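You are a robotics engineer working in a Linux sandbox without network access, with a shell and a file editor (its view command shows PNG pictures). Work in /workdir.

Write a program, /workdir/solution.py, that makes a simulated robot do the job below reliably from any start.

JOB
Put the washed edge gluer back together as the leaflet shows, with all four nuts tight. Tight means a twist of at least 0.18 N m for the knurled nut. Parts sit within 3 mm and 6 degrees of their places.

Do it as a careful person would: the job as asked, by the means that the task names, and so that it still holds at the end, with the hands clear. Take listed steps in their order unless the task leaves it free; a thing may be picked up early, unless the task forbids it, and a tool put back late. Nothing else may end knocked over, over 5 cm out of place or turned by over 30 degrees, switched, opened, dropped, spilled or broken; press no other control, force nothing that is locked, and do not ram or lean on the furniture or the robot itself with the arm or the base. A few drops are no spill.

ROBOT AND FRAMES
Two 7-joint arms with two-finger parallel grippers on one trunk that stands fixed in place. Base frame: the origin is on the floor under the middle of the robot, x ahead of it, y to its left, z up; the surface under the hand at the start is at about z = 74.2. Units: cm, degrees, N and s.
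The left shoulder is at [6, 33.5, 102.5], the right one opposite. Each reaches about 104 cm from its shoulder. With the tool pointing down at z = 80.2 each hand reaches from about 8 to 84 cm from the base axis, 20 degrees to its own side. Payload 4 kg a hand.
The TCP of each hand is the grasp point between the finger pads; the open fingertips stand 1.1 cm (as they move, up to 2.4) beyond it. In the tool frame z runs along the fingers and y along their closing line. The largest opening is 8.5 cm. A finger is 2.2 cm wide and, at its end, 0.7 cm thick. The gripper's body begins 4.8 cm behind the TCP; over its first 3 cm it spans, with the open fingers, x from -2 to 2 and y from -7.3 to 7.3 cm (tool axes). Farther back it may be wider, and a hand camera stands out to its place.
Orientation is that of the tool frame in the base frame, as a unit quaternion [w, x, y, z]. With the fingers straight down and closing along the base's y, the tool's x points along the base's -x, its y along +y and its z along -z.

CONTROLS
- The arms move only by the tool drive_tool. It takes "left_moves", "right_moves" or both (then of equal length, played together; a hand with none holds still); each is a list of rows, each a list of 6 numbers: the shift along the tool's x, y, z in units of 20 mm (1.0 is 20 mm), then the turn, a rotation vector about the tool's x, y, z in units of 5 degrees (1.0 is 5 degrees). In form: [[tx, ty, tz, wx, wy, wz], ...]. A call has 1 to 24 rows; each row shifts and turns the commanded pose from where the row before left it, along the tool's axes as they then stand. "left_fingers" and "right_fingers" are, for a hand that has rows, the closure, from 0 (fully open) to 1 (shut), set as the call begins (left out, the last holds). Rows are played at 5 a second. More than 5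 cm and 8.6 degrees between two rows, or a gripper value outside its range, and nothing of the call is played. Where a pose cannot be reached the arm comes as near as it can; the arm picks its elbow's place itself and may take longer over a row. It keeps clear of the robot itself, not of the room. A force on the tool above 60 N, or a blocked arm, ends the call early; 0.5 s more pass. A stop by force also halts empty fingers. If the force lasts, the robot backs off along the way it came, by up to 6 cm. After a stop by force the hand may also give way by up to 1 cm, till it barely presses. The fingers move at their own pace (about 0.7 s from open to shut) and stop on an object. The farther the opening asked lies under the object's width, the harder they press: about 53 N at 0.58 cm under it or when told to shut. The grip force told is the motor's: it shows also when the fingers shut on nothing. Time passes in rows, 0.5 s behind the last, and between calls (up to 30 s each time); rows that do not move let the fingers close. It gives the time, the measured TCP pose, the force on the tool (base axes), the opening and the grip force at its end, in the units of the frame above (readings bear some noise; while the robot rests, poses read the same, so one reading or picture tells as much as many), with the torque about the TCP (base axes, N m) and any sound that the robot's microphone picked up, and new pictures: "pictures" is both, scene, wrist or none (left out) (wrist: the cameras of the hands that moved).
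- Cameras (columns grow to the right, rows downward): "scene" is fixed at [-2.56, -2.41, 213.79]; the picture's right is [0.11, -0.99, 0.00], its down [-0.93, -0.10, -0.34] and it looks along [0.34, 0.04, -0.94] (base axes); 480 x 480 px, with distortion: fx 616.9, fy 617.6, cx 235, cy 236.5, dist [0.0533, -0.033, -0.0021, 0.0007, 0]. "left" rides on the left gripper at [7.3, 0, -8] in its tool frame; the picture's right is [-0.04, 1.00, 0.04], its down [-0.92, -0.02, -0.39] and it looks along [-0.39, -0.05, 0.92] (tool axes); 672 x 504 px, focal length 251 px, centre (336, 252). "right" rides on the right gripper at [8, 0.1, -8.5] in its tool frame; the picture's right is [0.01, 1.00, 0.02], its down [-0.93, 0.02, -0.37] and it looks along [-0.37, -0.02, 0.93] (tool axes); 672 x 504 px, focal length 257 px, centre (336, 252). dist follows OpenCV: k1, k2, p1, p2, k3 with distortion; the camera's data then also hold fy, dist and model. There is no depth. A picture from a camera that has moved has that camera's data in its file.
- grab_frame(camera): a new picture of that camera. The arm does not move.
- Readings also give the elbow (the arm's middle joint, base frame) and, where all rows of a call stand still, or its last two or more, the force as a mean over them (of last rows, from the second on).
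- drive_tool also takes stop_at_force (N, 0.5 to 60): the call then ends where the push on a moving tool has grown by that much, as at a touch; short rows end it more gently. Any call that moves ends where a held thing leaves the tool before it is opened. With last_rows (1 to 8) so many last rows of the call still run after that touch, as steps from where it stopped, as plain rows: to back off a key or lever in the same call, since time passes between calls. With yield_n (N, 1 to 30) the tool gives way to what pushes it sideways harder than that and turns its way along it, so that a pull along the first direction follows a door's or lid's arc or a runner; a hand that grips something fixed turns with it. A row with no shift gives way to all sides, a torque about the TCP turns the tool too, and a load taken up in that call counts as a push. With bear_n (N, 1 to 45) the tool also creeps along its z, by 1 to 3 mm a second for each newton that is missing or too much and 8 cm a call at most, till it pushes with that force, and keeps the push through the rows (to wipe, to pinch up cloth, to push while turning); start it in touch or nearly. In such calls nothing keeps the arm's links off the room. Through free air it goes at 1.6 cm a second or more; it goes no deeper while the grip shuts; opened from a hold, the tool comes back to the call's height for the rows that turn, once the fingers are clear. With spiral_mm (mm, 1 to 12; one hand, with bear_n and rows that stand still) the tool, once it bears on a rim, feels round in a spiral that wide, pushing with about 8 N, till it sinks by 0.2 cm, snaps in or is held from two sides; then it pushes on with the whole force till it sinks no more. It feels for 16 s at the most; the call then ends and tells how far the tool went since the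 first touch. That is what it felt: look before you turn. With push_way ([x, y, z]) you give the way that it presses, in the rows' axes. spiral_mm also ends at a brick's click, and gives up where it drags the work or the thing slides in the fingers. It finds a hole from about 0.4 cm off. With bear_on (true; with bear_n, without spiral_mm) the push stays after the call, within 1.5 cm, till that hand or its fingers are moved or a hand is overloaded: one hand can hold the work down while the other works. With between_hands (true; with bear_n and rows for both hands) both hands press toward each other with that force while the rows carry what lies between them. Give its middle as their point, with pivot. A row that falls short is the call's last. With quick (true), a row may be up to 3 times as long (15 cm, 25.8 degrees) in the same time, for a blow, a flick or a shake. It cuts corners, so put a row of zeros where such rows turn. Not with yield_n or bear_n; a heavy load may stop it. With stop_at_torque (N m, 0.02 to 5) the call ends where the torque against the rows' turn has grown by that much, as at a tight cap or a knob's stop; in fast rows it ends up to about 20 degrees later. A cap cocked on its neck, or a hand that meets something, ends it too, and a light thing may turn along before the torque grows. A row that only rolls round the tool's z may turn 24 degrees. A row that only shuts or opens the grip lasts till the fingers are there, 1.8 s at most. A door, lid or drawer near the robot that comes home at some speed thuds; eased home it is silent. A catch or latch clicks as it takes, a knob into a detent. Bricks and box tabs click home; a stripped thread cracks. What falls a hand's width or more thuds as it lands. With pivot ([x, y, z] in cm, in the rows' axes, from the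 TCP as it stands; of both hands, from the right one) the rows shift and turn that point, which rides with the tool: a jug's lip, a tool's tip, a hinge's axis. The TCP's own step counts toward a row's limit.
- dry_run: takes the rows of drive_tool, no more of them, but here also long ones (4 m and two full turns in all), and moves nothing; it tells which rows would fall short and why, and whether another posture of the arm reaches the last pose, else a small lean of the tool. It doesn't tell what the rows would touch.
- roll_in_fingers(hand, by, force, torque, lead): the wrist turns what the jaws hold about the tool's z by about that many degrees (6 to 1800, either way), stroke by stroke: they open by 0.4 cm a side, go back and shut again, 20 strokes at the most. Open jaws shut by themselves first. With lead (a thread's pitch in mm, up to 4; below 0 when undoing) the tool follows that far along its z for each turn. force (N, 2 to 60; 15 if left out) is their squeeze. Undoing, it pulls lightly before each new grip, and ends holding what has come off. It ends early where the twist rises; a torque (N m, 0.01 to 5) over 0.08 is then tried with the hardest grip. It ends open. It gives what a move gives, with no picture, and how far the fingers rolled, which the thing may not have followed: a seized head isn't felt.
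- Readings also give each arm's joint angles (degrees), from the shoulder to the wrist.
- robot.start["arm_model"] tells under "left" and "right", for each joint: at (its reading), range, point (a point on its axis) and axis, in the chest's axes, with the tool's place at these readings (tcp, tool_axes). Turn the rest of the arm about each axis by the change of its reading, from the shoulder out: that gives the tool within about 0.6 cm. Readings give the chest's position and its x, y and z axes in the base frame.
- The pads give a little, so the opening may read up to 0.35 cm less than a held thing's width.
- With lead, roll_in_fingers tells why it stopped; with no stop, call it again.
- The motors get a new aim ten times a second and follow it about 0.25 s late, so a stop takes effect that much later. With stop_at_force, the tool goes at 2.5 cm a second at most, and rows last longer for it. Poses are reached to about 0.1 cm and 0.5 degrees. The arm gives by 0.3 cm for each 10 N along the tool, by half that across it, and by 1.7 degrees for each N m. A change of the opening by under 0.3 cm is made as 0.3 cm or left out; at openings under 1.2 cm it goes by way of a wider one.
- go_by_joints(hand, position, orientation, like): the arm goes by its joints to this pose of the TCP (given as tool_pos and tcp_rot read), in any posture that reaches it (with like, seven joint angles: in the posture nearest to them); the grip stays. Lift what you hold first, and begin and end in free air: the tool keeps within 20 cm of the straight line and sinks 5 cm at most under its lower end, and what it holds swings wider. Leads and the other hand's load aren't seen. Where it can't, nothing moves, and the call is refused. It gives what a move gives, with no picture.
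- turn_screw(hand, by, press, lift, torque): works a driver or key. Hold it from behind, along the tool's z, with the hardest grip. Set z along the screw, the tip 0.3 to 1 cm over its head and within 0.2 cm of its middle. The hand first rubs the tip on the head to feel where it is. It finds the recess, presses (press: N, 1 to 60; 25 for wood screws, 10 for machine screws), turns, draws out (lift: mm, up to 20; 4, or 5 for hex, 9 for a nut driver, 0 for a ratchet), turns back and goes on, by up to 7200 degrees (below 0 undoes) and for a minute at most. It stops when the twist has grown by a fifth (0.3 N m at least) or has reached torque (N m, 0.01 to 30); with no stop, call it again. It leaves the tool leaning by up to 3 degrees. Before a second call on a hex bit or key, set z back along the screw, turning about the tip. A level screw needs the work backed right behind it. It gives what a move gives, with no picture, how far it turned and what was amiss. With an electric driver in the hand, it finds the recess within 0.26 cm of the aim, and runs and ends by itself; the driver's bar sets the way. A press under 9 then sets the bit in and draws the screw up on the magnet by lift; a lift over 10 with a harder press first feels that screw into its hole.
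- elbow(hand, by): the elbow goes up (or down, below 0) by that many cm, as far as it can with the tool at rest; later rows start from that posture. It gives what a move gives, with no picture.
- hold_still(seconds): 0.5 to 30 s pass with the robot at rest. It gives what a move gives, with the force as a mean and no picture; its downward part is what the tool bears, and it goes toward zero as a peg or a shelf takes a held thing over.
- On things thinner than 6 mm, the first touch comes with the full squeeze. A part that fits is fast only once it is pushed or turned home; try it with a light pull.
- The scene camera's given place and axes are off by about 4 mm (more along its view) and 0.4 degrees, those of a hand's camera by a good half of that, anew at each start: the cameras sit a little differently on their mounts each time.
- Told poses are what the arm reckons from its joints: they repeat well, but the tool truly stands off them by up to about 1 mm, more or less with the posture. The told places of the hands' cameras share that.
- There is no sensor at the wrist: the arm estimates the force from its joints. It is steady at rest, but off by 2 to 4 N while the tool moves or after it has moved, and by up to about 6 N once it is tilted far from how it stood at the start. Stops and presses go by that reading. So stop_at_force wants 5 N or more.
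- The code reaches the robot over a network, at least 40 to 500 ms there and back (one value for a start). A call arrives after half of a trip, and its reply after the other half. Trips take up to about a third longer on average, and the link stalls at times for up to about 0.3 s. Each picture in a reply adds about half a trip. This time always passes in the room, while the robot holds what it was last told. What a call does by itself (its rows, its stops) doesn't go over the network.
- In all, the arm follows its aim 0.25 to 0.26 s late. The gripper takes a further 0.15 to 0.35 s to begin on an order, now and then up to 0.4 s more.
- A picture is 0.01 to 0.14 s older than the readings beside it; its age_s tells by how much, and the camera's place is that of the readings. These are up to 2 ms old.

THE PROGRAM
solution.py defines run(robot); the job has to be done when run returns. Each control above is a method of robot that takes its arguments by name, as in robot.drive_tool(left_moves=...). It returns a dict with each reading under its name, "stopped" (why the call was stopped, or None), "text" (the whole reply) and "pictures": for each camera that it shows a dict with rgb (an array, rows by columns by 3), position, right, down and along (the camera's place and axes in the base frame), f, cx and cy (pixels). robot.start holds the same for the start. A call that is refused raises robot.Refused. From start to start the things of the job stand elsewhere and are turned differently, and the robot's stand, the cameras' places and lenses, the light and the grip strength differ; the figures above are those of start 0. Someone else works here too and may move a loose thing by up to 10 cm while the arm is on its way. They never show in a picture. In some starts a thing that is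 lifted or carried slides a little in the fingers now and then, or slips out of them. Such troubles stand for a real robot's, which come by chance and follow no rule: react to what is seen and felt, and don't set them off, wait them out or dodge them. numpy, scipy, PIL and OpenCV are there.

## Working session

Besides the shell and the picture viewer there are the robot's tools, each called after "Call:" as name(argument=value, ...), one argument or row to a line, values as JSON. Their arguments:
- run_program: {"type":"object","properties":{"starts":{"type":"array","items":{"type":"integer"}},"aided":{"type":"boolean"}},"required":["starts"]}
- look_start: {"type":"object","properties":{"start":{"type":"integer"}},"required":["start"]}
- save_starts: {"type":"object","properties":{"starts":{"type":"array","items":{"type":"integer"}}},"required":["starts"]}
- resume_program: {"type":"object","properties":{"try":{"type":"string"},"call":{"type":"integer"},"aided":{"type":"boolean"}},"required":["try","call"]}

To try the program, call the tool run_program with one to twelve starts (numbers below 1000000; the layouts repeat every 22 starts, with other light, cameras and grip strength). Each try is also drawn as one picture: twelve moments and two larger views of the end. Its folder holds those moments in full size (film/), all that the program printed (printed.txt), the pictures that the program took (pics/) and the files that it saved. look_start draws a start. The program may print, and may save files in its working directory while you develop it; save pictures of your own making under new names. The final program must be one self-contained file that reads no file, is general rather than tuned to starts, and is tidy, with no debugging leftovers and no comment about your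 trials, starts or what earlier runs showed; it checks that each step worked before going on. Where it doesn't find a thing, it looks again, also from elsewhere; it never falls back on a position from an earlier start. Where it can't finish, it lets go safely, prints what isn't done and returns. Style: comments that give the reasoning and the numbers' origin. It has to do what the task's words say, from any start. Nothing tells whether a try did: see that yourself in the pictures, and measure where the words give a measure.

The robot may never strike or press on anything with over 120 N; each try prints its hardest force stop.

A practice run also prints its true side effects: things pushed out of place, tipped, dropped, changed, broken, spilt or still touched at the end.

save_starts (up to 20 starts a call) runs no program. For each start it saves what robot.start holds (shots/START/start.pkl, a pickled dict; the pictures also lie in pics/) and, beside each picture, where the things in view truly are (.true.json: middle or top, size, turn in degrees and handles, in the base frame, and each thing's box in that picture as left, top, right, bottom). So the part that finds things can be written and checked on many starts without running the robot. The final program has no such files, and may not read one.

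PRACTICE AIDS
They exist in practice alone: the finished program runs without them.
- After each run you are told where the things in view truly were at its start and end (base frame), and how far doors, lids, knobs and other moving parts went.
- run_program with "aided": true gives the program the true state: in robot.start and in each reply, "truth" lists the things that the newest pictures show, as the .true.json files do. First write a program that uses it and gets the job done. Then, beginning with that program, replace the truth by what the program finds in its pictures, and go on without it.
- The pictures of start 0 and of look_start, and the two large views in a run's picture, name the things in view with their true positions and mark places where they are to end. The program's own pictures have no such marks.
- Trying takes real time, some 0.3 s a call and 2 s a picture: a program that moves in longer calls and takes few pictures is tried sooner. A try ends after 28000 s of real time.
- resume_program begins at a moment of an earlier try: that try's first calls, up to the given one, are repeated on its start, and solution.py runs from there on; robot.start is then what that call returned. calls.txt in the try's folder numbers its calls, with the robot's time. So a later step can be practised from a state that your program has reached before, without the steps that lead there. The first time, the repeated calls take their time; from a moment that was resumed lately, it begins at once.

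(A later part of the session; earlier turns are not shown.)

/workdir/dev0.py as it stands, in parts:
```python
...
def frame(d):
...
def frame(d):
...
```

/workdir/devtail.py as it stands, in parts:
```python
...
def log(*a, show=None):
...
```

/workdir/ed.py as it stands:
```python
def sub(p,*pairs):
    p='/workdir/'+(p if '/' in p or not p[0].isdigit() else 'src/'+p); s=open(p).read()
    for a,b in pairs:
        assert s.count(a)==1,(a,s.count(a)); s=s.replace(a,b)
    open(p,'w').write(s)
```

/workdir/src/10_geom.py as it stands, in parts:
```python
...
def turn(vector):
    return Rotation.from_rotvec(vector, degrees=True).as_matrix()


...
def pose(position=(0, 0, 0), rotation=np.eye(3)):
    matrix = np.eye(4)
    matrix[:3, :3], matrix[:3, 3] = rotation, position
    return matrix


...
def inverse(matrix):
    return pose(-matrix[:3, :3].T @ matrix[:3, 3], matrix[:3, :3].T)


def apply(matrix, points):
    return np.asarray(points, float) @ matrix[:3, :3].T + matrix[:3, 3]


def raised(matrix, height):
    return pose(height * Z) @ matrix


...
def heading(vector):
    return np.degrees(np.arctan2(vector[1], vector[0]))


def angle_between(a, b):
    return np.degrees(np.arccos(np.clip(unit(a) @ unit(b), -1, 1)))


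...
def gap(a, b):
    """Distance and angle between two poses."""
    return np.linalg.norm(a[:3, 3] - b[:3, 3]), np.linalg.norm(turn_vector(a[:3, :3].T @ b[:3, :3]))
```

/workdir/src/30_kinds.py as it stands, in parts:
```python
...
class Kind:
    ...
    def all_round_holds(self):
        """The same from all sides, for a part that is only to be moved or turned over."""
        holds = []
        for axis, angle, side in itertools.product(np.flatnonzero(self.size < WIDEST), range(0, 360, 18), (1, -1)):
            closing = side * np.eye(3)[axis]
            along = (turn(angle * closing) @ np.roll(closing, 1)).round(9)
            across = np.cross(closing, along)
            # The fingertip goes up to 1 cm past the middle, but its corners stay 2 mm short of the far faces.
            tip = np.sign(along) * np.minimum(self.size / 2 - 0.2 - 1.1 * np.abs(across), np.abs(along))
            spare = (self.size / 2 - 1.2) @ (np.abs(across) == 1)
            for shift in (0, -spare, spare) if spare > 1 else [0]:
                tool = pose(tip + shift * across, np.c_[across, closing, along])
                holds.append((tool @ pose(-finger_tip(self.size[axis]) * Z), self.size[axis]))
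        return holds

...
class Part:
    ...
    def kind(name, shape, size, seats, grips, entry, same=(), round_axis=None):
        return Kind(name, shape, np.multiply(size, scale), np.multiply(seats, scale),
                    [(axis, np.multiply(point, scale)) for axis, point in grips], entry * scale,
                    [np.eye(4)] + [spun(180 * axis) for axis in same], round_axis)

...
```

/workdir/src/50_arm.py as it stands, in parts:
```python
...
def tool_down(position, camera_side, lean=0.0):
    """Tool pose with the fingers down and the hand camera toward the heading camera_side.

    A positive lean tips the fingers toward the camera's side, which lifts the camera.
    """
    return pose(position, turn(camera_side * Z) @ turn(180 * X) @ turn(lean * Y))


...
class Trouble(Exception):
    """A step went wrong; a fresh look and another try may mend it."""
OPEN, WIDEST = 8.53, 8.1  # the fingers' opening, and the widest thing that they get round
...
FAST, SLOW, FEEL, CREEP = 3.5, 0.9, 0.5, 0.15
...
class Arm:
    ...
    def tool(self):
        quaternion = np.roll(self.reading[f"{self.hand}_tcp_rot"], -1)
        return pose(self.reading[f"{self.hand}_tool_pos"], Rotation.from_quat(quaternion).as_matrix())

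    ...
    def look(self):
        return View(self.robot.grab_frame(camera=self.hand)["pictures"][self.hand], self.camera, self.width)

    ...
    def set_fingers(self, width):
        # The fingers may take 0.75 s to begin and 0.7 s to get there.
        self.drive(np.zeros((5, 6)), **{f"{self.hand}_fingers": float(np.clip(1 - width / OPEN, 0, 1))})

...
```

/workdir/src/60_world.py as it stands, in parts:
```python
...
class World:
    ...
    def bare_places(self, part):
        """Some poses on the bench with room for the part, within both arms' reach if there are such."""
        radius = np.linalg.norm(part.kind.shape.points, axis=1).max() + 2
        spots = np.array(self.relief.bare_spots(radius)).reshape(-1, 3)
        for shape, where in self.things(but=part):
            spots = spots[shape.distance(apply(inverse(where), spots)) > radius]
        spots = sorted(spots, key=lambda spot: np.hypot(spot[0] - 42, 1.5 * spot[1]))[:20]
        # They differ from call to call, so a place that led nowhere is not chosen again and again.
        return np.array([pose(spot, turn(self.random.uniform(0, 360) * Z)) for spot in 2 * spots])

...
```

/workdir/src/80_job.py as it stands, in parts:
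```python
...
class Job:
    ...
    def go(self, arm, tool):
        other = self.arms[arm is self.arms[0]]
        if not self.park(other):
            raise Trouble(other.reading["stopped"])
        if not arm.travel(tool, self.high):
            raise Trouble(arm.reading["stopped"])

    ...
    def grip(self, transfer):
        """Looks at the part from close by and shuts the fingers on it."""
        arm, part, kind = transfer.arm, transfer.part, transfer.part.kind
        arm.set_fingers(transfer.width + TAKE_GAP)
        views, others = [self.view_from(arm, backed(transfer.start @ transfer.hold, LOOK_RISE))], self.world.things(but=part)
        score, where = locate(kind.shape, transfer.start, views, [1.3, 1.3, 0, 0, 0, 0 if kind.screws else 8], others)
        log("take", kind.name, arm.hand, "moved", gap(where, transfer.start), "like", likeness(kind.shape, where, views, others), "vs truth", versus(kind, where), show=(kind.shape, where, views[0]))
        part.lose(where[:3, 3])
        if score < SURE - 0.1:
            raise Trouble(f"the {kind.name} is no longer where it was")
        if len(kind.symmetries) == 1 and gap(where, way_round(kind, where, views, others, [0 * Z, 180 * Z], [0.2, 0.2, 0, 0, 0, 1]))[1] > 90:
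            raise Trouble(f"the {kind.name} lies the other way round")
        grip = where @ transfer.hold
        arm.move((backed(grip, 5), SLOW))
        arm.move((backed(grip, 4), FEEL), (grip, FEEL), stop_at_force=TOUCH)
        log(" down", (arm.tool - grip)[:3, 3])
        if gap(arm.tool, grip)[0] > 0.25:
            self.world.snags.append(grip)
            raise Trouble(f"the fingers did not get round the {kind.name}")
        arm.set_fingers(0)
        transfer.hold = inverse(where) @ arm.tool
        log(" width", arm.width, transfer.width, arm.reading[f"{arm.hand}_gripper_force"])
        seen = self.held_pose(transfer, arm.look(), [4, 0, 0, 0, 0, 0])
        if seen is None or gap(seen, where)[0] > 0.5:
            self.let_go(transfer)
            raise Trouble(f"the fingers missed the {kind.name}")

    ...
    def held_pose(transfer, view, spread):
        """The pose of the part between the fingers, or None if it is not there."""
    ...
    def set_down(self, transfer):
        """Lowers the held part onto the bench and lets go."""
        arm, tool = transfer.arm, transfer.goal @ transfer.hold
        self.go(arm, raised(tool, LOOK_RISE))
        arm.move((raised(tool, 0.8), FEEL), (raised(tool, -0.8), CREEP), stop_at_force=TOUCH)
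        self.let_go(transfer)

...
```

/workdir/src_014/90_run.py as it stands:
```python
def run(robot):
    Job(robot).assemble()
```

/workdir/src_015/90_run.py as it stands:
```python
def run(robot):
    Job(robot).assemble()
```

View /workdir/v/c.png

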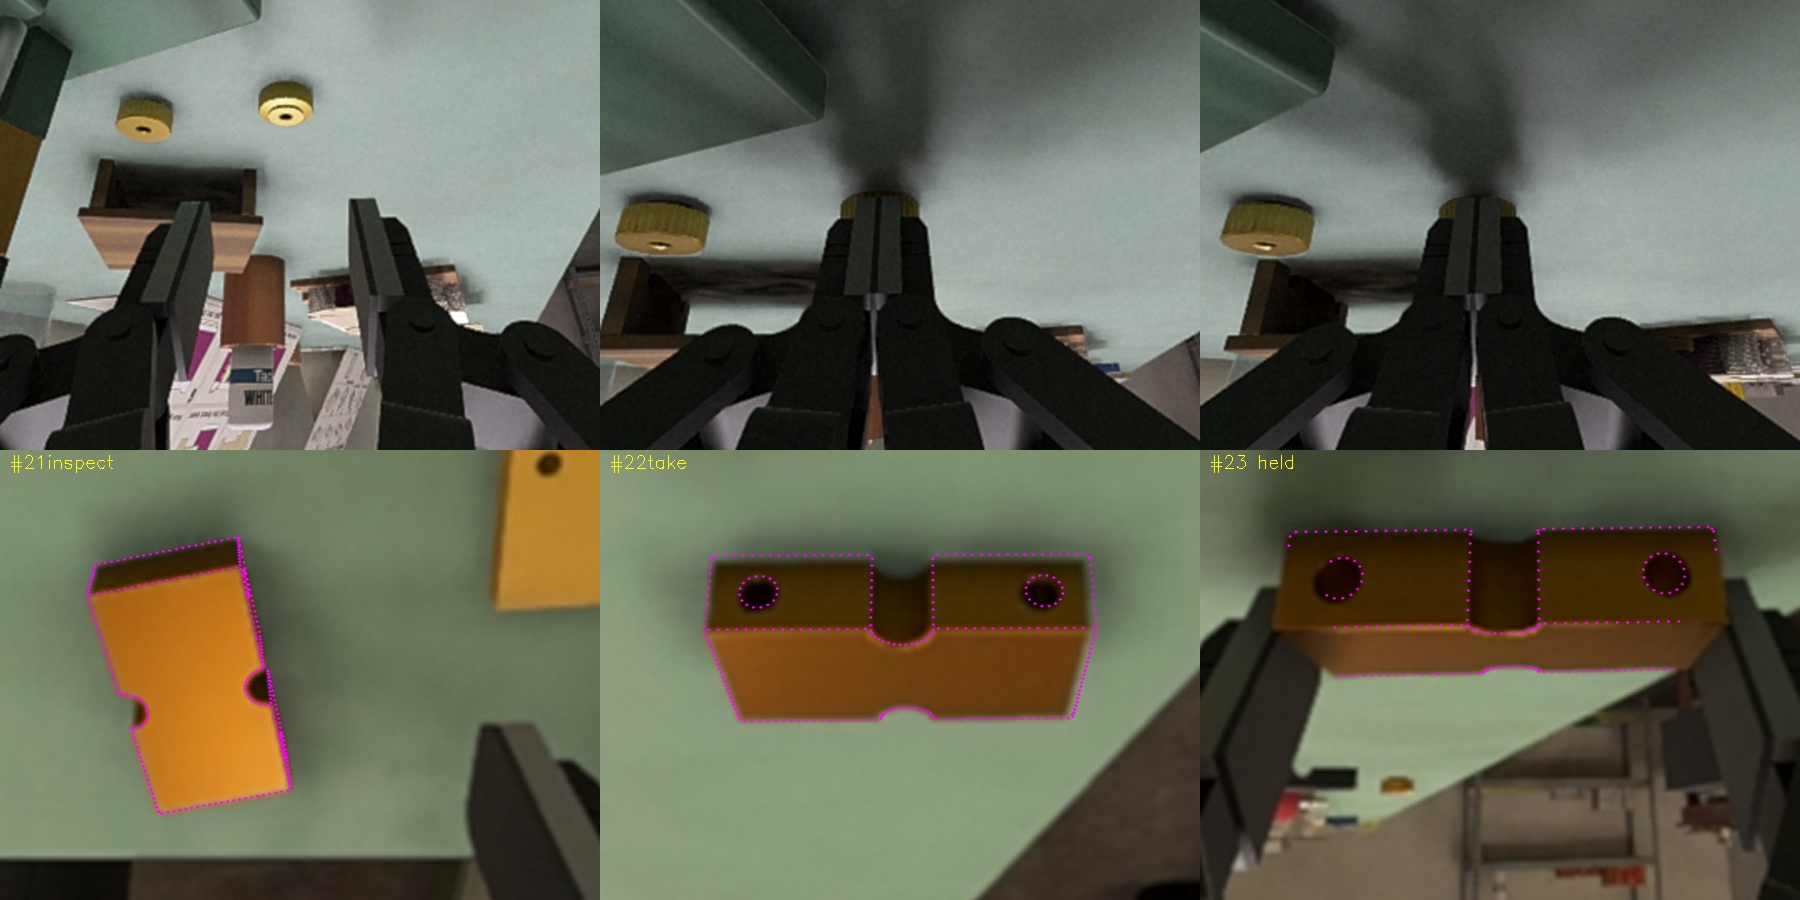

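```bash
cd /workdir && python - <<'EOF'
from ed import sub
sub('30_kinds.py',
('''            # The fingertip goes up to 1 cm past the middle, but its corners stay 2 mm short of the far faces.
            tip = np.sign(along) * np.minimum(self.size / 2 - 0.2 - 1.1 * np.abs(across), np.abs(along))
''','''            # The fingertip goes up to 1 cm past the middle, but its corners stay 1.5 mm short of the far faces.
            # From a nut's collar side they have to overhang, or the round rim is squeezed out.
            room = self.size / 2 - 0.15 + 0.45 * (X + Y) * (self.screws and along[2] > 0)
            tip = np.sign(along) * np.minimum(room - 1.1 * np.abs(across), np.abs(along))
'''))
sub('60_world.py',
('''"""Some poses on the bench with room''','''"""Some poses just over the bench with room'''),
("pose(spot, turn(self.random","pose(spot + 0.4 * Z, turn(self.random"))
sub('80_job.py',
("(raised(tool, 0.8), FEEL), (raised(tool, -0.8), CREEP)","(raised(tool, 0.5), FEEL), (raised(tool, -1.2), CREEP)"),
('''        grip = where @ transfer.hold
''','''        # One slanting picture tells the distance less well than those from all round did.
        if angle_between((where @ transfer.hold)[:3, 2], -Z) > 30 and gap(where, transfer.start)[0] < 0.5:
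            where = transfer.start
        grip = where @ transfer.hold
'''),
('''        seen = self.held_pose(transfer, arm.look(), [4, 0, 0, 0, 0, 0])
        if seen is None or gap(seen, where)[0] > 0.5:
''','''        seen = where if transfer.seat is None else self.held_pose(transfer, arm.look(), [4, 0, 0, 0, 0, 0])
        if abs(arm.width - transfer.width) > 0.35 or seen is None or gap(seen, where)[0] > 0.5:
'''))
EOF
cat > x4.py <<'EOF'
# dev only: deliberate drops, to practise the recovery
_rng=None; _dropped=set(); _seat=Job.seat; _fp=Job.fit_part
def _fp2(self,part):
    if part.kind.screws and part is not [p for p in self.world.parts if p.kind.screws][0]: return True
    return _fp(self,part)
def _seat2(self,transfer):
    global _rng
    _rng=_rng or np.random.default_rng(int(self.world.frame[0,3]*1000)); arm=transfer.arm
    if transfer.part not in _dropped:
        _dropped.add(transfer.part)
        if _rng.random()<(.95 if transfer.part.kind.screws else PDROP):
            share=_rng.uniform(*SHARE); goal=transfer.goal@transfer.hold
            p=(1-share)*arm.tool[:3,3]+share*goal[:3,3]; p[2]=self.high
            self.go(arm,tool_down(p,heading((goal if share>.5 else arm.tool)[:3,0])+_rng.uniform(-10,10),_rng.uniform(*LEAN)))
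            arm.set_fingers(OPEN); log('INJECT',transfer.part.kind.name,share,apply(inverse(self.world.frame),p))
            arm.set_fingers(0); raise Trouble('drop '+transfer.part.kind.name)
    return _seat(self,transfer)
Job.seat=_seat2; Job.fit_part=_fp2
def print(*a): pass
PDROP=.6; SHARE=(0,.6); LEAN=(0,45)
EOF
python tp2.py 5 2>&1 | tail -12 | cut -c1-260; python build.py - x4.py
```

```text
5 glue pan [00-1] r92(36/54) r95(54/36) r4(0/0); [010] r97(54/36) r5(0/0); [-100] r94(36/54) r5(0/0) 7s
5 glue wiper [00-1] l109(36/54) l119(54/36) l69(0/0); [010] l113(36/54) l113(36/54) l68(0/0); [0-10] l112(36/54) r112(54/36) r67(0/0); [-100] r118(54/36) l68(0/0); [100] l111(54/36) l72(0/0) 13s
5 bearing block [010] l121(54/36) l3(0/0); [-100] r98(36/54) r5(0/0) 2s
5 bearing cap [00-1] l125(36/54) l104(36/54) l5(0/0); [010] l68(0/0) l111(54/36) r5(0/0); [-100] l55(18/18) l98(36/54) l5(0/0) 15s
5 knurled nut [00-1] l100(36/54) l99(39/54) l0(0/0); [010] l96(36/54) l0(0/0) 19s
5 delivery table [00-1] r94(36/54) r98(36/54) l1(0/0); [010] r7(0/0) r93(54/36) l5(0/0); [0-10] l102(36/54) l5(0/0); [-100] r1(0/0) r94(36/54) l6(0/0); [100] r94(36/54) l5(0/0) 16s
5 feed table [00-1] r96(36/54) r3(0/0) l98(54/36) l2(0/0); [010] r96(36/54) r2(0/0); [0-10] r3(0/0) r95(54/36) l1(0/0); [-100] r4(0/0) r97(36/54) l2(0/0); [100] r4(0/0) r95(54/36) r2(0/0) 26s
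5 side guide [010] r109(36/54) l6(0/0); [-100] r97(36/54) l4(0/0) 2s
built; undefined: set()
```

```bash
cd /workdir && ls && wc -l src/*.py && cat x4.py && cat build.py && cat devtail.py
```

```text
a1.py
a10.py
a2.py
a3.py
a4.py
a5.py
a6.py
a7.py
a8.py
a9.py
base.py
build.py
cal.pkl
det_0.pkl
det_1.pkl
det_10.pkl
det_2.pkl
det_3.pkl
det_4.pkl
det_5.pkl
det_6.pkl
det_7.pkl
det_8.pkl
det_9.pkl
dev0.py
devtail.py
dim0.pkl
dim5.pkl
ed.py
fin.py
fr.pkl
held.pkl
lib.py
mont.py
o1.txt
o2.txt
ov.py
pics
runs
shots
solution.py
src
src_014
src_015
start0
t1.py
t10.py
t11.py
t12.py
t13.py
t14.py
t2.py
t3.py
t4.py
t5.py
t6.py
t7.py
t8.py
t9.py
tones.pkl
tp.py
tp2.py
tr.py
v
x1.py
x2.py
x3.py
x4.py
   75 src/10_geom.py
  210 src/20_shapes.py
  159 src/30_kinds.py
  377 src/40_vision.py
  169 src/50_arm.py
  151 src/60_world.py
  106 src/70_plan.py
  360 src/80_job.py
    6 src/90_run.py
 1613 total
# dev only: deliberate drops, to practise the recovery
_rng=None; _dropped=set(); _seat=Job.seat; _fp=Job.fit_part
def _fp2(self,part):
    if part.kind.screws and part is not [p for p in self.world.parts if p.kind.screws][0]: return True
    return _fp(self,part)
def _seat2(self,transfer):
    global _rng
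    _rng=_rng or np.random.default_rng(int(self.world.frame[0,3]*1000)); arm=transfer.arm
    if transfer.part not in _dropped:
        _dropped.add(transfer.part)
        if _rng.random()<(.95 if transfer.part.kind.screws else PDROP):
            share=_rng.uniform(*SHARE); goal=transfer.goal@transfer.hold
            p=(1-share)*arm.tool[:3,3]+share*goal[:3,3]; p[2]=self.high
            self.go(arm,tool_down(p,heading((goal if share>.5 else arm.tool)[:3,0])+_rng.uniform(-10,10),_rng.uniform(*LEAN)))
            arm.set_fingers(OPEN); log('INJECT',transfer.part.kind.name,share,apply(inverse(self.world.frame),p))
            arm.set_fingers(0); raise Trouble('drop '+transfer.part.kind.name)
    return _seat(self,transfer)
Job.seat=_seat2; Job.fit_part=_fp2
def print(*a): pass
PDROP=.6; SHARE=(0,.6); LEAN=(0,45)
"""build.py [state.pkl] : development build of solution.py"""
import glob,sys,base64,zlib
s=''.join(open(f).read() for f in sorted(glob.glob('/workdir/src/*.py')))+open('/workdir/devtail.py').read()
r=base64.b64encode(zlib.compress(open(sys.argv[1],'rb').read())).decode() if len(sys.argv)>1 and sys.argv[1]!='-' else ''
s+='RESUME = %r\n'%r
if len(sys.argv)>2: s+=open(sys.argv[2]).read()
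open('/workdir/solution.py','w').write(s); compile(s,'solution.py','exec')
import dis,builtins,types
def undefined(s):
    g={'__name__':'builtins'}; c=compile(s,'solution.py','exec'); exec(c,g); bad=set()
    def walk(c):
        for i in dis.get_instructions(c):
            if i.opname=='LOAD_GLOBAL' and i.argval not in g and not hasattr(builtins,i.argval): bad.add(i.argval)
        for k in c.co_consts:
            if isinstance(k,types.CodeType): walk(k)
    walk(c); return bad
print('built; undefined:',undefined(s))


# ---------------------------------------------------------------- development only
import pickle, time, os, base64, zlib, traceback
_D = dict(n=0, calls=0, t=0.0, t0=time.time(), shots=[], robot=None)
import builtins
def print(*a): builtins.print('c%d' % _D['calls'], *[str(x).replace('Trouble: ', '')[:300 if len(a) > 1 else 60] for x in a])
def _f(x):
    if isinstance(x, np.ndarray) and x.shape == (4, 4):
        return '<%s yaw %.1f tilt %.1f>' % (_f(x[:3, 3]), heading(x[:3, 0]), angle_between(x[:3, 2], Z))
    if isinstance(x, (np.ndarray, tuple, list)): return '[' + ' '.join(_f(v) for v in x) + ']'
    if isinstance(x, (float, np.floating)): return '%.2f' % x
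    return str(x)
def log(*a, show=None):
    tag = ''
    if show:
        sh, T, v = show[:3]; others = show[3] if len(show) > 3 else ()
        _D['n'] += 1; tag = ' #%d' % _D['n']
        try:
            P, _ = sh.outline(apply(inverse(T), v.eye)); W = apply(T, P); uv = v.project(W); ok = v.shows(W, others)
            lo = np.maximum(uv.min(0) - 25, 0); hi = np.minimum(uv.max(0) + 25, v.size); k = min(600 / (hi - lo)[0], 450 / (hi - lo)[1])
            im = cv2.warpAffine(v.rgb, np.array([[k, 0, -k * lo[0]], [0, k, -k * lo[1]]]), (600, 450), flags=cv2.INTER_CUBIC)
            for p in (uv[ok] - lo) * k: cv2.circle(im, (int(p[0] * 16), int(p[1] * 16)), 12, (255, 0, 255), -1, cv2.LINE_AA, 4)
            cv2.putText(im, tag + str(a[0]), (0, 18), 0, .6, (255, 255, 0))
            cv2.imwrite('o%03d.jpg' % _D['n'], im[:, :, ::-1])
            _D['shots'].append((_D['n'], a[0], T, v.index))
        except Exception as e: tag += repr(e)
    with open('log.txt', 'a') as f: f.write('c%d %.0fs ' % (_D['calls'], _D['t']) + ' '.join(_f(x) for x in a) + tag + '\n')
def versus(kind, T):
    c = apply(T, np.array({'glue roller': (.75, 0, 0), 'glue wiper': (0, -.295, 0)}.get(kind.name, (0, 0, 0))) * kind.shape.scale)
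    d = [t for t in _D.get('all', [])[-250:][::-1] if t['name'] == kind.name]
    if not d: return ''
    t = min(d, key=lambda t: np.linalg.norm(c - t['centre']))
    return _f(c - t['centre']) + (' yaw %d tilt %d' % (t['yaw'], t['tilt']) if t['tilt'] or len(kind.symmetries) == 1 else '')
class Spy:
    def __init__(s, r): s.r = r; s.start = r.start; s.Refused = r.Refused
    def __getattr__(s, n):
        def call(**k):
            _D['calls'] += 1; out = getattr(s.r, n)(**k); _D['t'] = out.get('time_s', _D['t']); _D['truth'] = out.get('truth') or _D.get('truth'); _D.setdefault('all', []).extend(out.get('truth') or [])
            snd = [l for l in out['text'].splitlines() if 'sound' in l or 'heard' in l]
            if out.get('stopped') and 'as much as' not in out['stopped'] and 'twist' not in out['stopped'] or snd: log('   !', n, str(out.get('stopped'))[:110], *snd)
            return out
        return call
_look = Arm.look
def _look2(self):
    v = _look(self); v.index = _D['calls']
    with open('views.pkl', 'ab') as f: pickle.dump(dict(index=v.index, hand=self.hand, told=v.told, width=v.width, f=v.focal, c=v.centre + .5, truth=_D.get('truth')), f)
    return v
Arm.look = _look2
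def state(job):
    w = job.world
    return dict(frame=w.frame, scale=w.scale, cradles=[c[1] for c in w.cradles], relief=w.relief and w.relief.__dict__, parts=[{k: v for k, v in p.__dict__.items() if k != 'kind'} for p in w.parts],
                cams=[a.camera.__dict__ for a in job.arms], joints=[a.joints.__dict__ for a in job.arms], calls=_D['calls'],
                readings=[{k: v for k, v in a.reading.items() if k.startswith(a.hand)} for a in job.arms])
def checkpoint(job):
    pickle.dump(state(job), open('state_%d.pkl' % _D['calls'], 'wb')); log('--- checkpoint, real %.0f s' % (time.time() - _D['t0']))
_init = Job.__init__
def _init2(self, robot):
    _D['job'] = self
    if not RESUME: return _init(self, robot)
    st = pickle.loads(zlib.decompress(base64.b64decode(RESUME)))
    def arm_init(a, robot, hand):
        i = hand == 'right'; a.robot, a.hand, a.reading, a.side = robot, hand, st['readings'][i], 1 - 2 * i
        a.joints = Kinematics.__new__(Kinematics); a.joints.__dict__ = st['joints'][i]
        a.camera = Camera.__new__(Camera); a.camera.__dict__ = st['cams'][i]
    Arm.__init__ = arm_init; _init(self, robot); w = self.world; _D['calls'] = st['calls']
    w.frame, w.scale = st['frame'], st['scale']; w.bench = w.frame[2, 3]; w.relief = Relief.__new__(Relief); w.relief.__dict__ = st['relief']
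    w.cradles = [(cradle_shape(w.scale), T) for T in st.get('cradles', [])]
    w.kinds = make_kinds(w.scale); w.parts = [Part(k) for k in w.kinds for _ in k.seats]
    for p, d in zip(w.parts, st['parts']): p.__dict__.update(d)
Job.__init__ = _init2
_persist = Job.persist
def _persist2(self, step, tries):
    if RESUME and (step == self.survey or getattr(step, 'func', 0) == self.fit_part and step.args[0].seat is not None): return True
    return _persist(self, step, tries)
Job.persist = _persist2
_run = run
def run(robot):
    Job.TRIES = 12
    try: _run(Spy(robot))
    except Exception: log(traceback.format_exc()); print(traceback.format_exc()[-120:])
    pickle.dump((_D['shots'], state(_D['job'])), open('end.pkl', 'wb')); log('end, real %.0f s' % (time.time() - _D['t0']))
```

```bash
cd /workdir && cat src/80_job.py src/90_run.py
```

```text
# ----------------------------------------------------------------------------------------------
# The job
# ----------------------------------------------------------------------------------------------
class Job:
    TRIES = 20  # for each part; standing up a fallen one takes up to four of them

    def __init__(self, robot):
        self.robot, self.world = robot, World()
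        self.arms = [Arm(robot, "left"), Arm(robot, "right")]
        self.surveys = 0
        self.held = None  # the transfer that is under way

    # Moving about and looking

    @property
    def high(self):
        """Height for travel: a part that hangs 5 cm under the TCP still clears a bottle."""
        return self.world.bench + 26

    def park(self, arm):
        rest = tool_down((31, 39 * arm.side, self.high + 3), 0)
        return gap(arm.tool, rest)[0] < 5 or arm.travel(rest, self.high)

    def go(self, arm, tool):
        other = self.arms[arm is self.arms[0]]
        if not self.park(other):
            raise Trouble(other.reading["stopped"])
        if not arm.travel(tool, self.high):
            raise Trouble(arm.reading["stopped"])

    def view_from(self, arm, tool):
        self.go(arm, tool)
        return arm.look()

    def survey(self):
        """Pictures of the whole bench, each time from somewhat other places; the obstacles are mapped anew."""
        world, views = self.world, []
        shift = 3 * np.sin(2.0 * self.surveys)
        self.surveys += 1
        for arm in self.arms[::-1]:
            for x, y, lean in ((48, 38, 0), (64, 36, 10), (63, 12, 10), (47, 12, 0), (31, 12, 0), (31, 39, 0)):
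                views.append(self.view_from(arm, tool_down((x + shift, arm.side * (y - abs(shift)), self.high + 3), 0, lean)))
            if arm.camera.bench is None:
                arm.camera.bench = bench_colour(views[-6:], world.bench)
        world.find_frame(views)
        for arm in self.arms:
            views += self.frame_views(arm)
        if not world.kinds:
            self.calibrate(views)
            world.find_parts(world.parts, views, *AREA, any_face=False)
        world.find_cradle(views)
        world.relief = Relief(views, (*AREA[0], world.bench), (*AREA[1], world.bench + 22), world.things())
        return views

    def frame_views(self, arm):
        """Three close pictures of the gluer from different sides."""
        centre, views = self.world.frame[:3, 3], []
        for side, lean in ((110, -10), (0, 10), (-110, -10)):
            side += heading(centre - arm.joints.shoulder)
            tool = arm.nearest(tool_down(centre + 19 * Z - turn(side * Z) @ (2 * X), side, lean))
            if views:
                arm.swing(tool)
            else:
                self.go(arm, tool)
            views.append(arm.look())
        return views

    def calibrate(self, views):
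        world = self.world
        frames, scales = zip(*(calibrate(arm.camera, [view for view in views if view.camera is arm.camera],
                                         world.frame, world.scale) for arm in self.arms))
        world.frame = pose(np.mean(frames, axis=0)[:3, 3], turn(heading(frames[0][:3, 0]) * Z))
        world.scale, world.bench = np.mean(scales), world.frame[2, 3]
        world.kinds = make_kinds(world.scale)
        world.parts = [Part(kind) for kind in world.kinds for _ in kind.seats]
        log("frame", world.frame, [str(round(s, 4)) for s in scales])

    def views_over(self, point):
        """Three pictures from above of all that lies within 20 cm of the point."""
        arm = arm_for(self.arms, point)
        x, y = np.clip(point[:2], (34, -33), (66, 38))
        return [self.view_from(arm, tool_down((x + ahead, y + aside, self.high), 0, lean))
                for ahead, aside, lean in ((1, 8, 0), (-11, 0, 12), (-1, -8, 0))]

    def views_round(self, point):
        """Pictures of the point from three sides, from as near as there is room for the hand."""
        arm, views = arm_for(self.arms, point), []
        arm.set_fingers(OPEN)
        for side in (0, 120, 240):
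            tools = (arm.nearest(tool_down(point + height * Z + turn((side + more) * Z) @ (4 * X), side + more))
                     for height in (9, 14, 19, 24) for more in (0, -30, 30))
            tool = next((tool for tool in tools if pose_cost(self.world, arm, raised(tool, -2), OPEN, 2, self.world.things()) < 20), None)
            if tool is not None:
                views.append(self.view_from(arm, tool))
        return views

    def look_for(self, part):
        """Looks near where the part was lost, then over the whole bench; then from close by, to see how it lies."""
        world, kind = self.world, part.kind
        for near in ([] if part.last_seen is None else [part.last_seen[:2]]) + [None]:
            views, area = (self.survey(), AREA) if near is None else (self.views_over(near), (near - 22, near + 22))
            world.find_parts([part], views, *area, any_face=True)
            guess, part.pose = part.pose, None
            if guess is None:
                if near is not None and np.linalg.norm(near - world.frame[:2, 3]) < 25:
                    views += self.frame_views(arm_for(self.arms, world.frame[:3, 3]))
                guess = world.find_tumbled(part, views, *area)[1]
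            if guess is not None:
                point, others = guess[:3, 3], world.things()
                views = self.views_round(point) + nearest_views(views, point, 2)
                where = way_round(kind, guess, views, others, kind.look_alikes(), [0.5] * 3 + [5] * 3)
                if likeness(kind.shape, where, views, others) < 0.85:
                    guess = best([(likeness(kind.shape, where, views, others), where),
                                  world.find_tumbled(part, views, point[:2] - 8, point[:2] + 8)])[1]
                    where = way_round(kind, guess, views, others, kind.look_alikes(), [0.5] * 3 + [5] * 3)
                log("inspect", kind.name, likeness(kind.shape, where, views, others), where, "vs truth", versus(kind, where), show=(kind.shape, where, views[0], others))
                if likeness(kind.shape, where, views, others) > SURE - 0.05:
                    part.pose = world.settled(kind, where)
                    return
        raise Trouble(f"the {kind.name} is not in sight")

    # Taking a part and putting it down

    def grip(self, transfer):
        """Looks at the part from close by and shuts the fingers on it."""
        arm, part, kind = transfer.arm, transfer.part, transfer.part.kind
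        arm.set_fingers(transfer.width + TAKE_GAP)
        views, others = [self.view_from(arm, backed(transfer.start @ transfer.hold, LOOK_RISE))], self.world.things(but=part)
        score, where = locate(kind.shape, transfer.start, views, [1.3, 1.3, 0, 0, 0, 0 if kind.screws else 8], others)
        log("take", kind.name, arm.hand, "moved", gap(where, transfer.start), "like", likeness(kind.shape, where, views, others), "vs truth", versus(kind, where), show=(kind.shape, where, views[0]))
        part.lose(where[:3, 3])
        if score < SURE - 0.1:
            raise Trouble(f"the {kind.name} is no longer where it was")
        if len(kind.symmetries) == 1 and gap(where, way_round(kind, where, views, others, [0 * Z, 180 * Z], [0.2, 0.2, 0, 0, 0, 1]))[1] > 90:
            raise Trouble(f"the {kind.name} lies the other way round")
        # One slanting picture tells the distance less well than those from all round did.
        if angle_between((where @ transfer.hold)[:3, 2], -Z) > 30 and gap(where, transfer.start)[0] < 0.5:
            where = transfer.start
        grip = where @ transfer.hold
        arm.move((backed(grip, 5), SLOW))
        arm.move((backed(grip, 4), FEEL), (grip, FEEL), stop_at_force=TOUCH)
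        log(" down", (arm.tool - grip)[:3, 3])
        if gap(arm.tool, grip)[0] > 0.25:
            self.world.snags.append(grip)
            raise Trouble(f"the fingers did not get round the {kind.name}")
        arm.set_fingers(0)
        transfer.hold = inverse(where) @ arm.tool
        log(" width", arm.width, transfer.width, arm.reading[f"{arm.hand}_gripper_force"])
        seen = where if transfer.seat is None else self.held_pose(transfer, arm.look(), [4, 0, 0, 0, 0, 0])
        if abs(arm.width - transfer.width) > 0.35 or seen is None or gap(seen, where)[0] > 0.5:
            self.let_go(transfer)
            raise Trouble(f"the fingers missed the {kind.name}")

    def lift(self, transfer, height=LOOK_RISE):
        """Lifts the gripped part. One that has caught on something is let go, not torn loose."""
        arm, self.held = transfer.arm, transfer
        grip = arm.tool
        if not arm.move((arm.nearest(raised(grip, height)), FEEL), stop_at_force=TUG):
            log(" lift", arm.reading["stopped"], arm.reading[f"{arm.hand}_wrist_force"])
            if self.still_holds():
                arm.move((grip, FEEL), stop_at_force=TUG)
                self.let_go(transfer)
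            raise Trouble(f"the {transfer.part.kind.name} did not come up")
        log(" lifted", arm.reading[f"{arm.hand}_wrist_force"])

    def still_holds(self):
        """Whether a part is still between the fingers, which shut fully once it has slipped out."""
        if self.held:
            arm, part = self.held.arm, self.held.part
            arm.drive(np.zeros((3, 6)))
            if arm.width < 0.5:
                part.lose(arm.tool[:3, 3])
                self.held = None
        return self.held is not None

    @staticmethod
    def held_pose(transfer, view, spread):
        """The pose of the part between the fingers, or None if it is not there."""
        arm, shape = transfer.arm, transfer.part.kind.shape
        expected, pads, found = arm.tool @ inverse(transfer.hold), arm.tool @ pose(1.5 * Z), []
        # One picture tells depth poorly, so a shift in it is read as a slide along the fingers,
        # which a touch makes good anyway, unless a slide across them fits clearly better.
        tight, loose = [0.02, 0.04, 0.1, 0.2, 0.4, 0.4], [0.2, 0.05, 0.2, 0.3, 3, 0.5]
        for wide, narrow, doubt in ((0, tight, 0), ([0, 0, spread[2], 0, 0, 0], tight, 0.05), (spread, loose, 0.15)):
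            where = fit(shape, search(shape, expected, [view], wide, axes=pads), [view], narrow, axes=pads)
            found.append((edge_support(shape, where, [view]) - doubt, where))
        where = best(found)[1]
        log(" held", ["kept", "SUNK", "SLID"][int(np.argmax([f[0] for f in found]))], (inverse(pads) @ where @ inverse(expected) @ pads)[:3, 3], gap(where, expected)[1], [f[0] for f in found], "like", likeness(shape, where, [view]), "w", arm.width - transfer.width, "vs truth", versus(transfer.part.kind, where), show=(shape, where, view))
        return where if abs(arm.width - transfer.width) < 0.35 and likeness(shape, where, [view]) > 0.4 else None

    def set_down(self, transfer):
        """Lowers the held part onto the bench and lets go."""
        arm, tool = transfer.arm, transfer.goal @ transfer.hold
        self.go(arm, raised(tool, LOOK_RISE))
        arm.move((raised(tool, 0.5), FEEL), (raised(tool, -1.2), CREEP), stop_at_force=TOUCH)
        self.let_go(transfer)

    def let_go(self, transfer):
        arm = transfer.arm
        arm.set_fingers(max(arm.width, transfer.width) + RELEASE_GAP)
        transfer.part.lose(arm.tool[:3, 3])
        self.held = None
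        arm.move((backed(arm.tool, 3), FEEL), (arm.nearest(raised(backed(arm.tool, 3), LOOK_RISE - 3)), 2 * SLOW))

    def free_hands(self):
        """After trouble: sets down on bare bench what is still held, and lifts the hands."""
        if self.still_holds():
            transfer, part = self.held, self.held.part
            if transfer.arm.tool[2, 3] < self.high - 12:
                self.lift(transfer)
            places = [place @ part.kind.rests()[0] for place in self.world.bare_places(part)] + [transfer.start]
            goal = cheapest_way(self.world, part, transfer.arm, places, transfer.hold, transfer.width + RELEASE_GAP, LOOK_RISE)[1]
            transfer.goal = transfer.start if goal is None else goal
            self.set_down(transfer)
        for arm in self.arms:
            arm.rise(self.high)

    # Fitting a part

    def aim(self, transfer):
        """The tool's pose that seats the held part. Part and frame are measured in one picture, so its errors cancel."""
        arm, kind, view = transfer.arm, transfer.part.kind, transfer.arm.look()
        # The flat pads leave the part free only to slide between them and to turn about their normal.
        held = self.held_pose(transfer, view, [1.2, 0, 1.0, 0, 18, 0])
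        if held is None or kind.screws and angle_between(held[:3, 2], -arm.tool[:3, 2]) > 5:
            raise Trouble(f"the {kind.name} has slipped")
        transfer.hold = inverse(held) @ arm.tool
        frame = self.world.frame_as_seen([view], [(kind.shape, held)])
        if frame is None:
            self.free_hands()
            self.survey()
            raise Trouble("the gluer has been moved")
        return frame @ transfer.seat @ transfer.hold

    def seat(self, transfer):
        """Lowers the held part into its seat; a nut is screwed on."""
        arm, kind = transfer.arm, transfer.part.kind
        self.go(arm, raised(transfer.goal @ transfer.hold, kind.hover))
        for _ in range(3):
            home = self.aim(transfer)
            # The second move starts from the measured pose and so makes good what the first one missed.
            if arm.move((raised(home, kind.hover - 0.5), FEEL), (raised(home, kind.entry + 0.8), FEEL), stop_at_force=TOUCH):
                entered = max(kind.entry - 1.5, 0.4)
                arm.move((raised(home, kind.entry + 0.3), FEEL), (raised(home, entered), CREEP),
                         (raised(home, 0.4), FEEL), (raised(home, -0.3), CREEP), stop_at_force=TOUCH)
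            log(" seated", (arm.tool - home)[:3, 3], arm.reading[f"{arm.hand}_wrist_force"])
            left = (arm.tool - home)[2, 3]
            if kind.screws and left < kind.entry + 0.5:
                return self.screw_on(transfer, home)
            if 0.35 < left < kind.entry + 0.5:
                arm.feel_in()
                log(" FELT", (arm.tool - home)[:3, 3], arm.reading[f"{arm.hand}_wrist_force"], {k: v for k, v in arm.reading.items() if k not in self.robot.start and "mean" not in k})
            # Sideways the arm gives and the holes have play, by less than 0.5 cm in all.
            if (arm.tool - home)[2, 3] < 0.35 and np.linalg.norm((arm.tool - home)[:2, 3]) < 0.5:
                return
            self.lift(transfer, kind.hover - (arm.tool - home)[2, 3])
        raise Trouble(f"the {kind.name} does not go into its seat")

    def screw_on(self, transfer, home):
        """Runs the nut down and tightens it."""
        arm, stops, misses, snug = transfer.arm, 0, 0, False
        # The thread is 6 to 7 turns long. The last twist is twice the 0.18 N m asked for, since the
        # torque reading is off by up to 0.15 N m; slick pads may slip short of that, so three stops do as well.
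        for _ in range(14):
            arm.reading = self.robot.roll_in_fingers(hand=arm.hand, by=90 if snug else 540, torque=0.38 if snug else 0.25,
                                                     lead=THREAD_PITCH * self.world.scale)
            log(" roll", (arm.tool - home)[:3, 3], arm.reading["fingers rolled"], snug)
            why = arm.reading["stopped"] or ""
            stops, misses = stops + ("twist" in why), misses + ("nothing" in why)
            if "twist" in why and (snug or stops == 3):
                return
            if misses == 2:
                break
            if "nothing" in why:
                arm.set_fingers(transfer.width + RELEASE_GAP)
            snug = "twist" in why
            # The hand creeps as it rolls, so the open fingers are set back onto the stud's axis, deep round the nut.
            arm.move((tool_down(home[:3, 3] + (0.05 if snug else 0.15) * Z, heading(arm.tool[:3, 0])), CREEP), stop_at_force=TOUCH)
        self.let_go(transfer)
        raise Trouble("a nut did not come tight")

    def check(self, transfer):
        """Counts the part as fitted only if pictures show it in its seat."""
        world, arm, part, kind = self.world, transfer.arm, transfer.part, transfer.part.kind
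        views = [arm.look()]
        arm.move((arm.nearest(raised(arm.tool @ pose(-12 * X), self.high - arm.tool[2, 3])), FAST))
        views.append(arm.look())
        for closer in (False, True):
            views += self.frame_views(arm) if closer else []
            frame = world.frame_as_seen(views)
            if frame is None:
                views, frame = nearest_views(self.survey(), world.frame[:3, 3], 6), world.frame
            home, others = frame @ transfer.seat, [(frame_shape(world.scale), frame)] + world.fitted(frame)
            where = fit(kind.shape, home, views, kind.free([0.3, 0.3, 0.3, 3, 3, 3]), (8, 6, 4, 3, 2, 2), others, home)
            # A slim part's turn about its length is hard to see, so the corners stand in for the angle.
            corners = np.linalg.norm(apply(where - home, kind.shape.points), axis=1).max()
            log(" check", "AGAIN" if closer else "", (inverse(frame) @ where - transfer.seat)[:3, 3], corners, likeness(kind.shape, where, views, others), "vs truth", versus(kind, where), show=(kind.shape, where, views[0], others))
            if gap(where, home)[0] < 0.27 and corners < 0.5 and likeness(kind.shape, where, views, others) > 0.55:
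                part.seat = transfer.seat
                return
        score, where = locate(kind.shape, where, views, kind.free([1.5, 1.5, 1.5, 10, 10, 10]), others, home)
        part.pose = where if score > SURE else None
        raise Trouble(f"the {kind.name} does not sit right")

    def fit_part(self, part):
        """One try at the part. Tells whether it is fitted now, and not only laid ready for that."""
        checkpoint(self)
        if part.pose is None:
            self.look_for(part)
        transfer = next_transfer(self.world, self.arms, part)
        log("plan", part.kind.name, transfer.cost, transfer.arm.hand, transfer.hold, "" if transfer.seat is not None else ["DETOUR", transfer.goal])
        self.grip(transfer)
        if transfer.threaded:
            self.screw_on(transfer, raised(transfer.arm.tool, (transfer.goal - transfer.start)[2, 3]))
        else:
            self.lift(transfer)
            if transfer.seat is None:
                self.set_down(transfer)
                return False
            self.seat(transfer)
        self.let_go(transfer)
        self.check(transfer)
        return True

    def persist(self, step, tries):
        """Repeats a step, each time with free hands, till it tells that it has worked."""
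        for _ in range(tries):
            try:
                self.free_hands()
                if step():
                    return True
            except (Trouble, self.robot.Refused) as trouble:
                print(f"Trouble: {trouble}")
                log("TROUBLE", trouble)
        return False

    def assemble(self):
        """Fits the parts in the leaflet's order, up to the first one that cannot be fitted."""
        if self.persist(self.survey, 3):
            for part in self.world.parts:
                if not self.persist(functools.partial(self.fit_part, part), self.TRIES):
                    return

    def finish(self):
        """Lets go of what is still held, clears the hands and tells what is left undone."""
        if not self.persist(lambda: True, 3) and self.still_holds():
            # With no way to a bare spot, the part goes straight down till it rests on something.
            self.held.arm.move((raised(self.held.arm.tool, -30), FEEL), stop_at_force=TOUCH)
            self.let_go(self.held)
        for arm in self.arms:
            self.persist(functools.partial(self.park, arm), 2)
        missing = [part.kind.name for part in self.world.parts if part.seat is None]
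        if not self.world.parts:
            print("Not done: the gluer was not found, so nothing is fitted.")
        elif missing:
            print(f"Not done: still to be fitted are {', '.join(missing)}.")
        else:
            print("The gluer is put together and its four nuts are tight.")


def run(robot):
    job = Job(robot)
    try:
        job.assemble()
    finally:
        job.finish()
```

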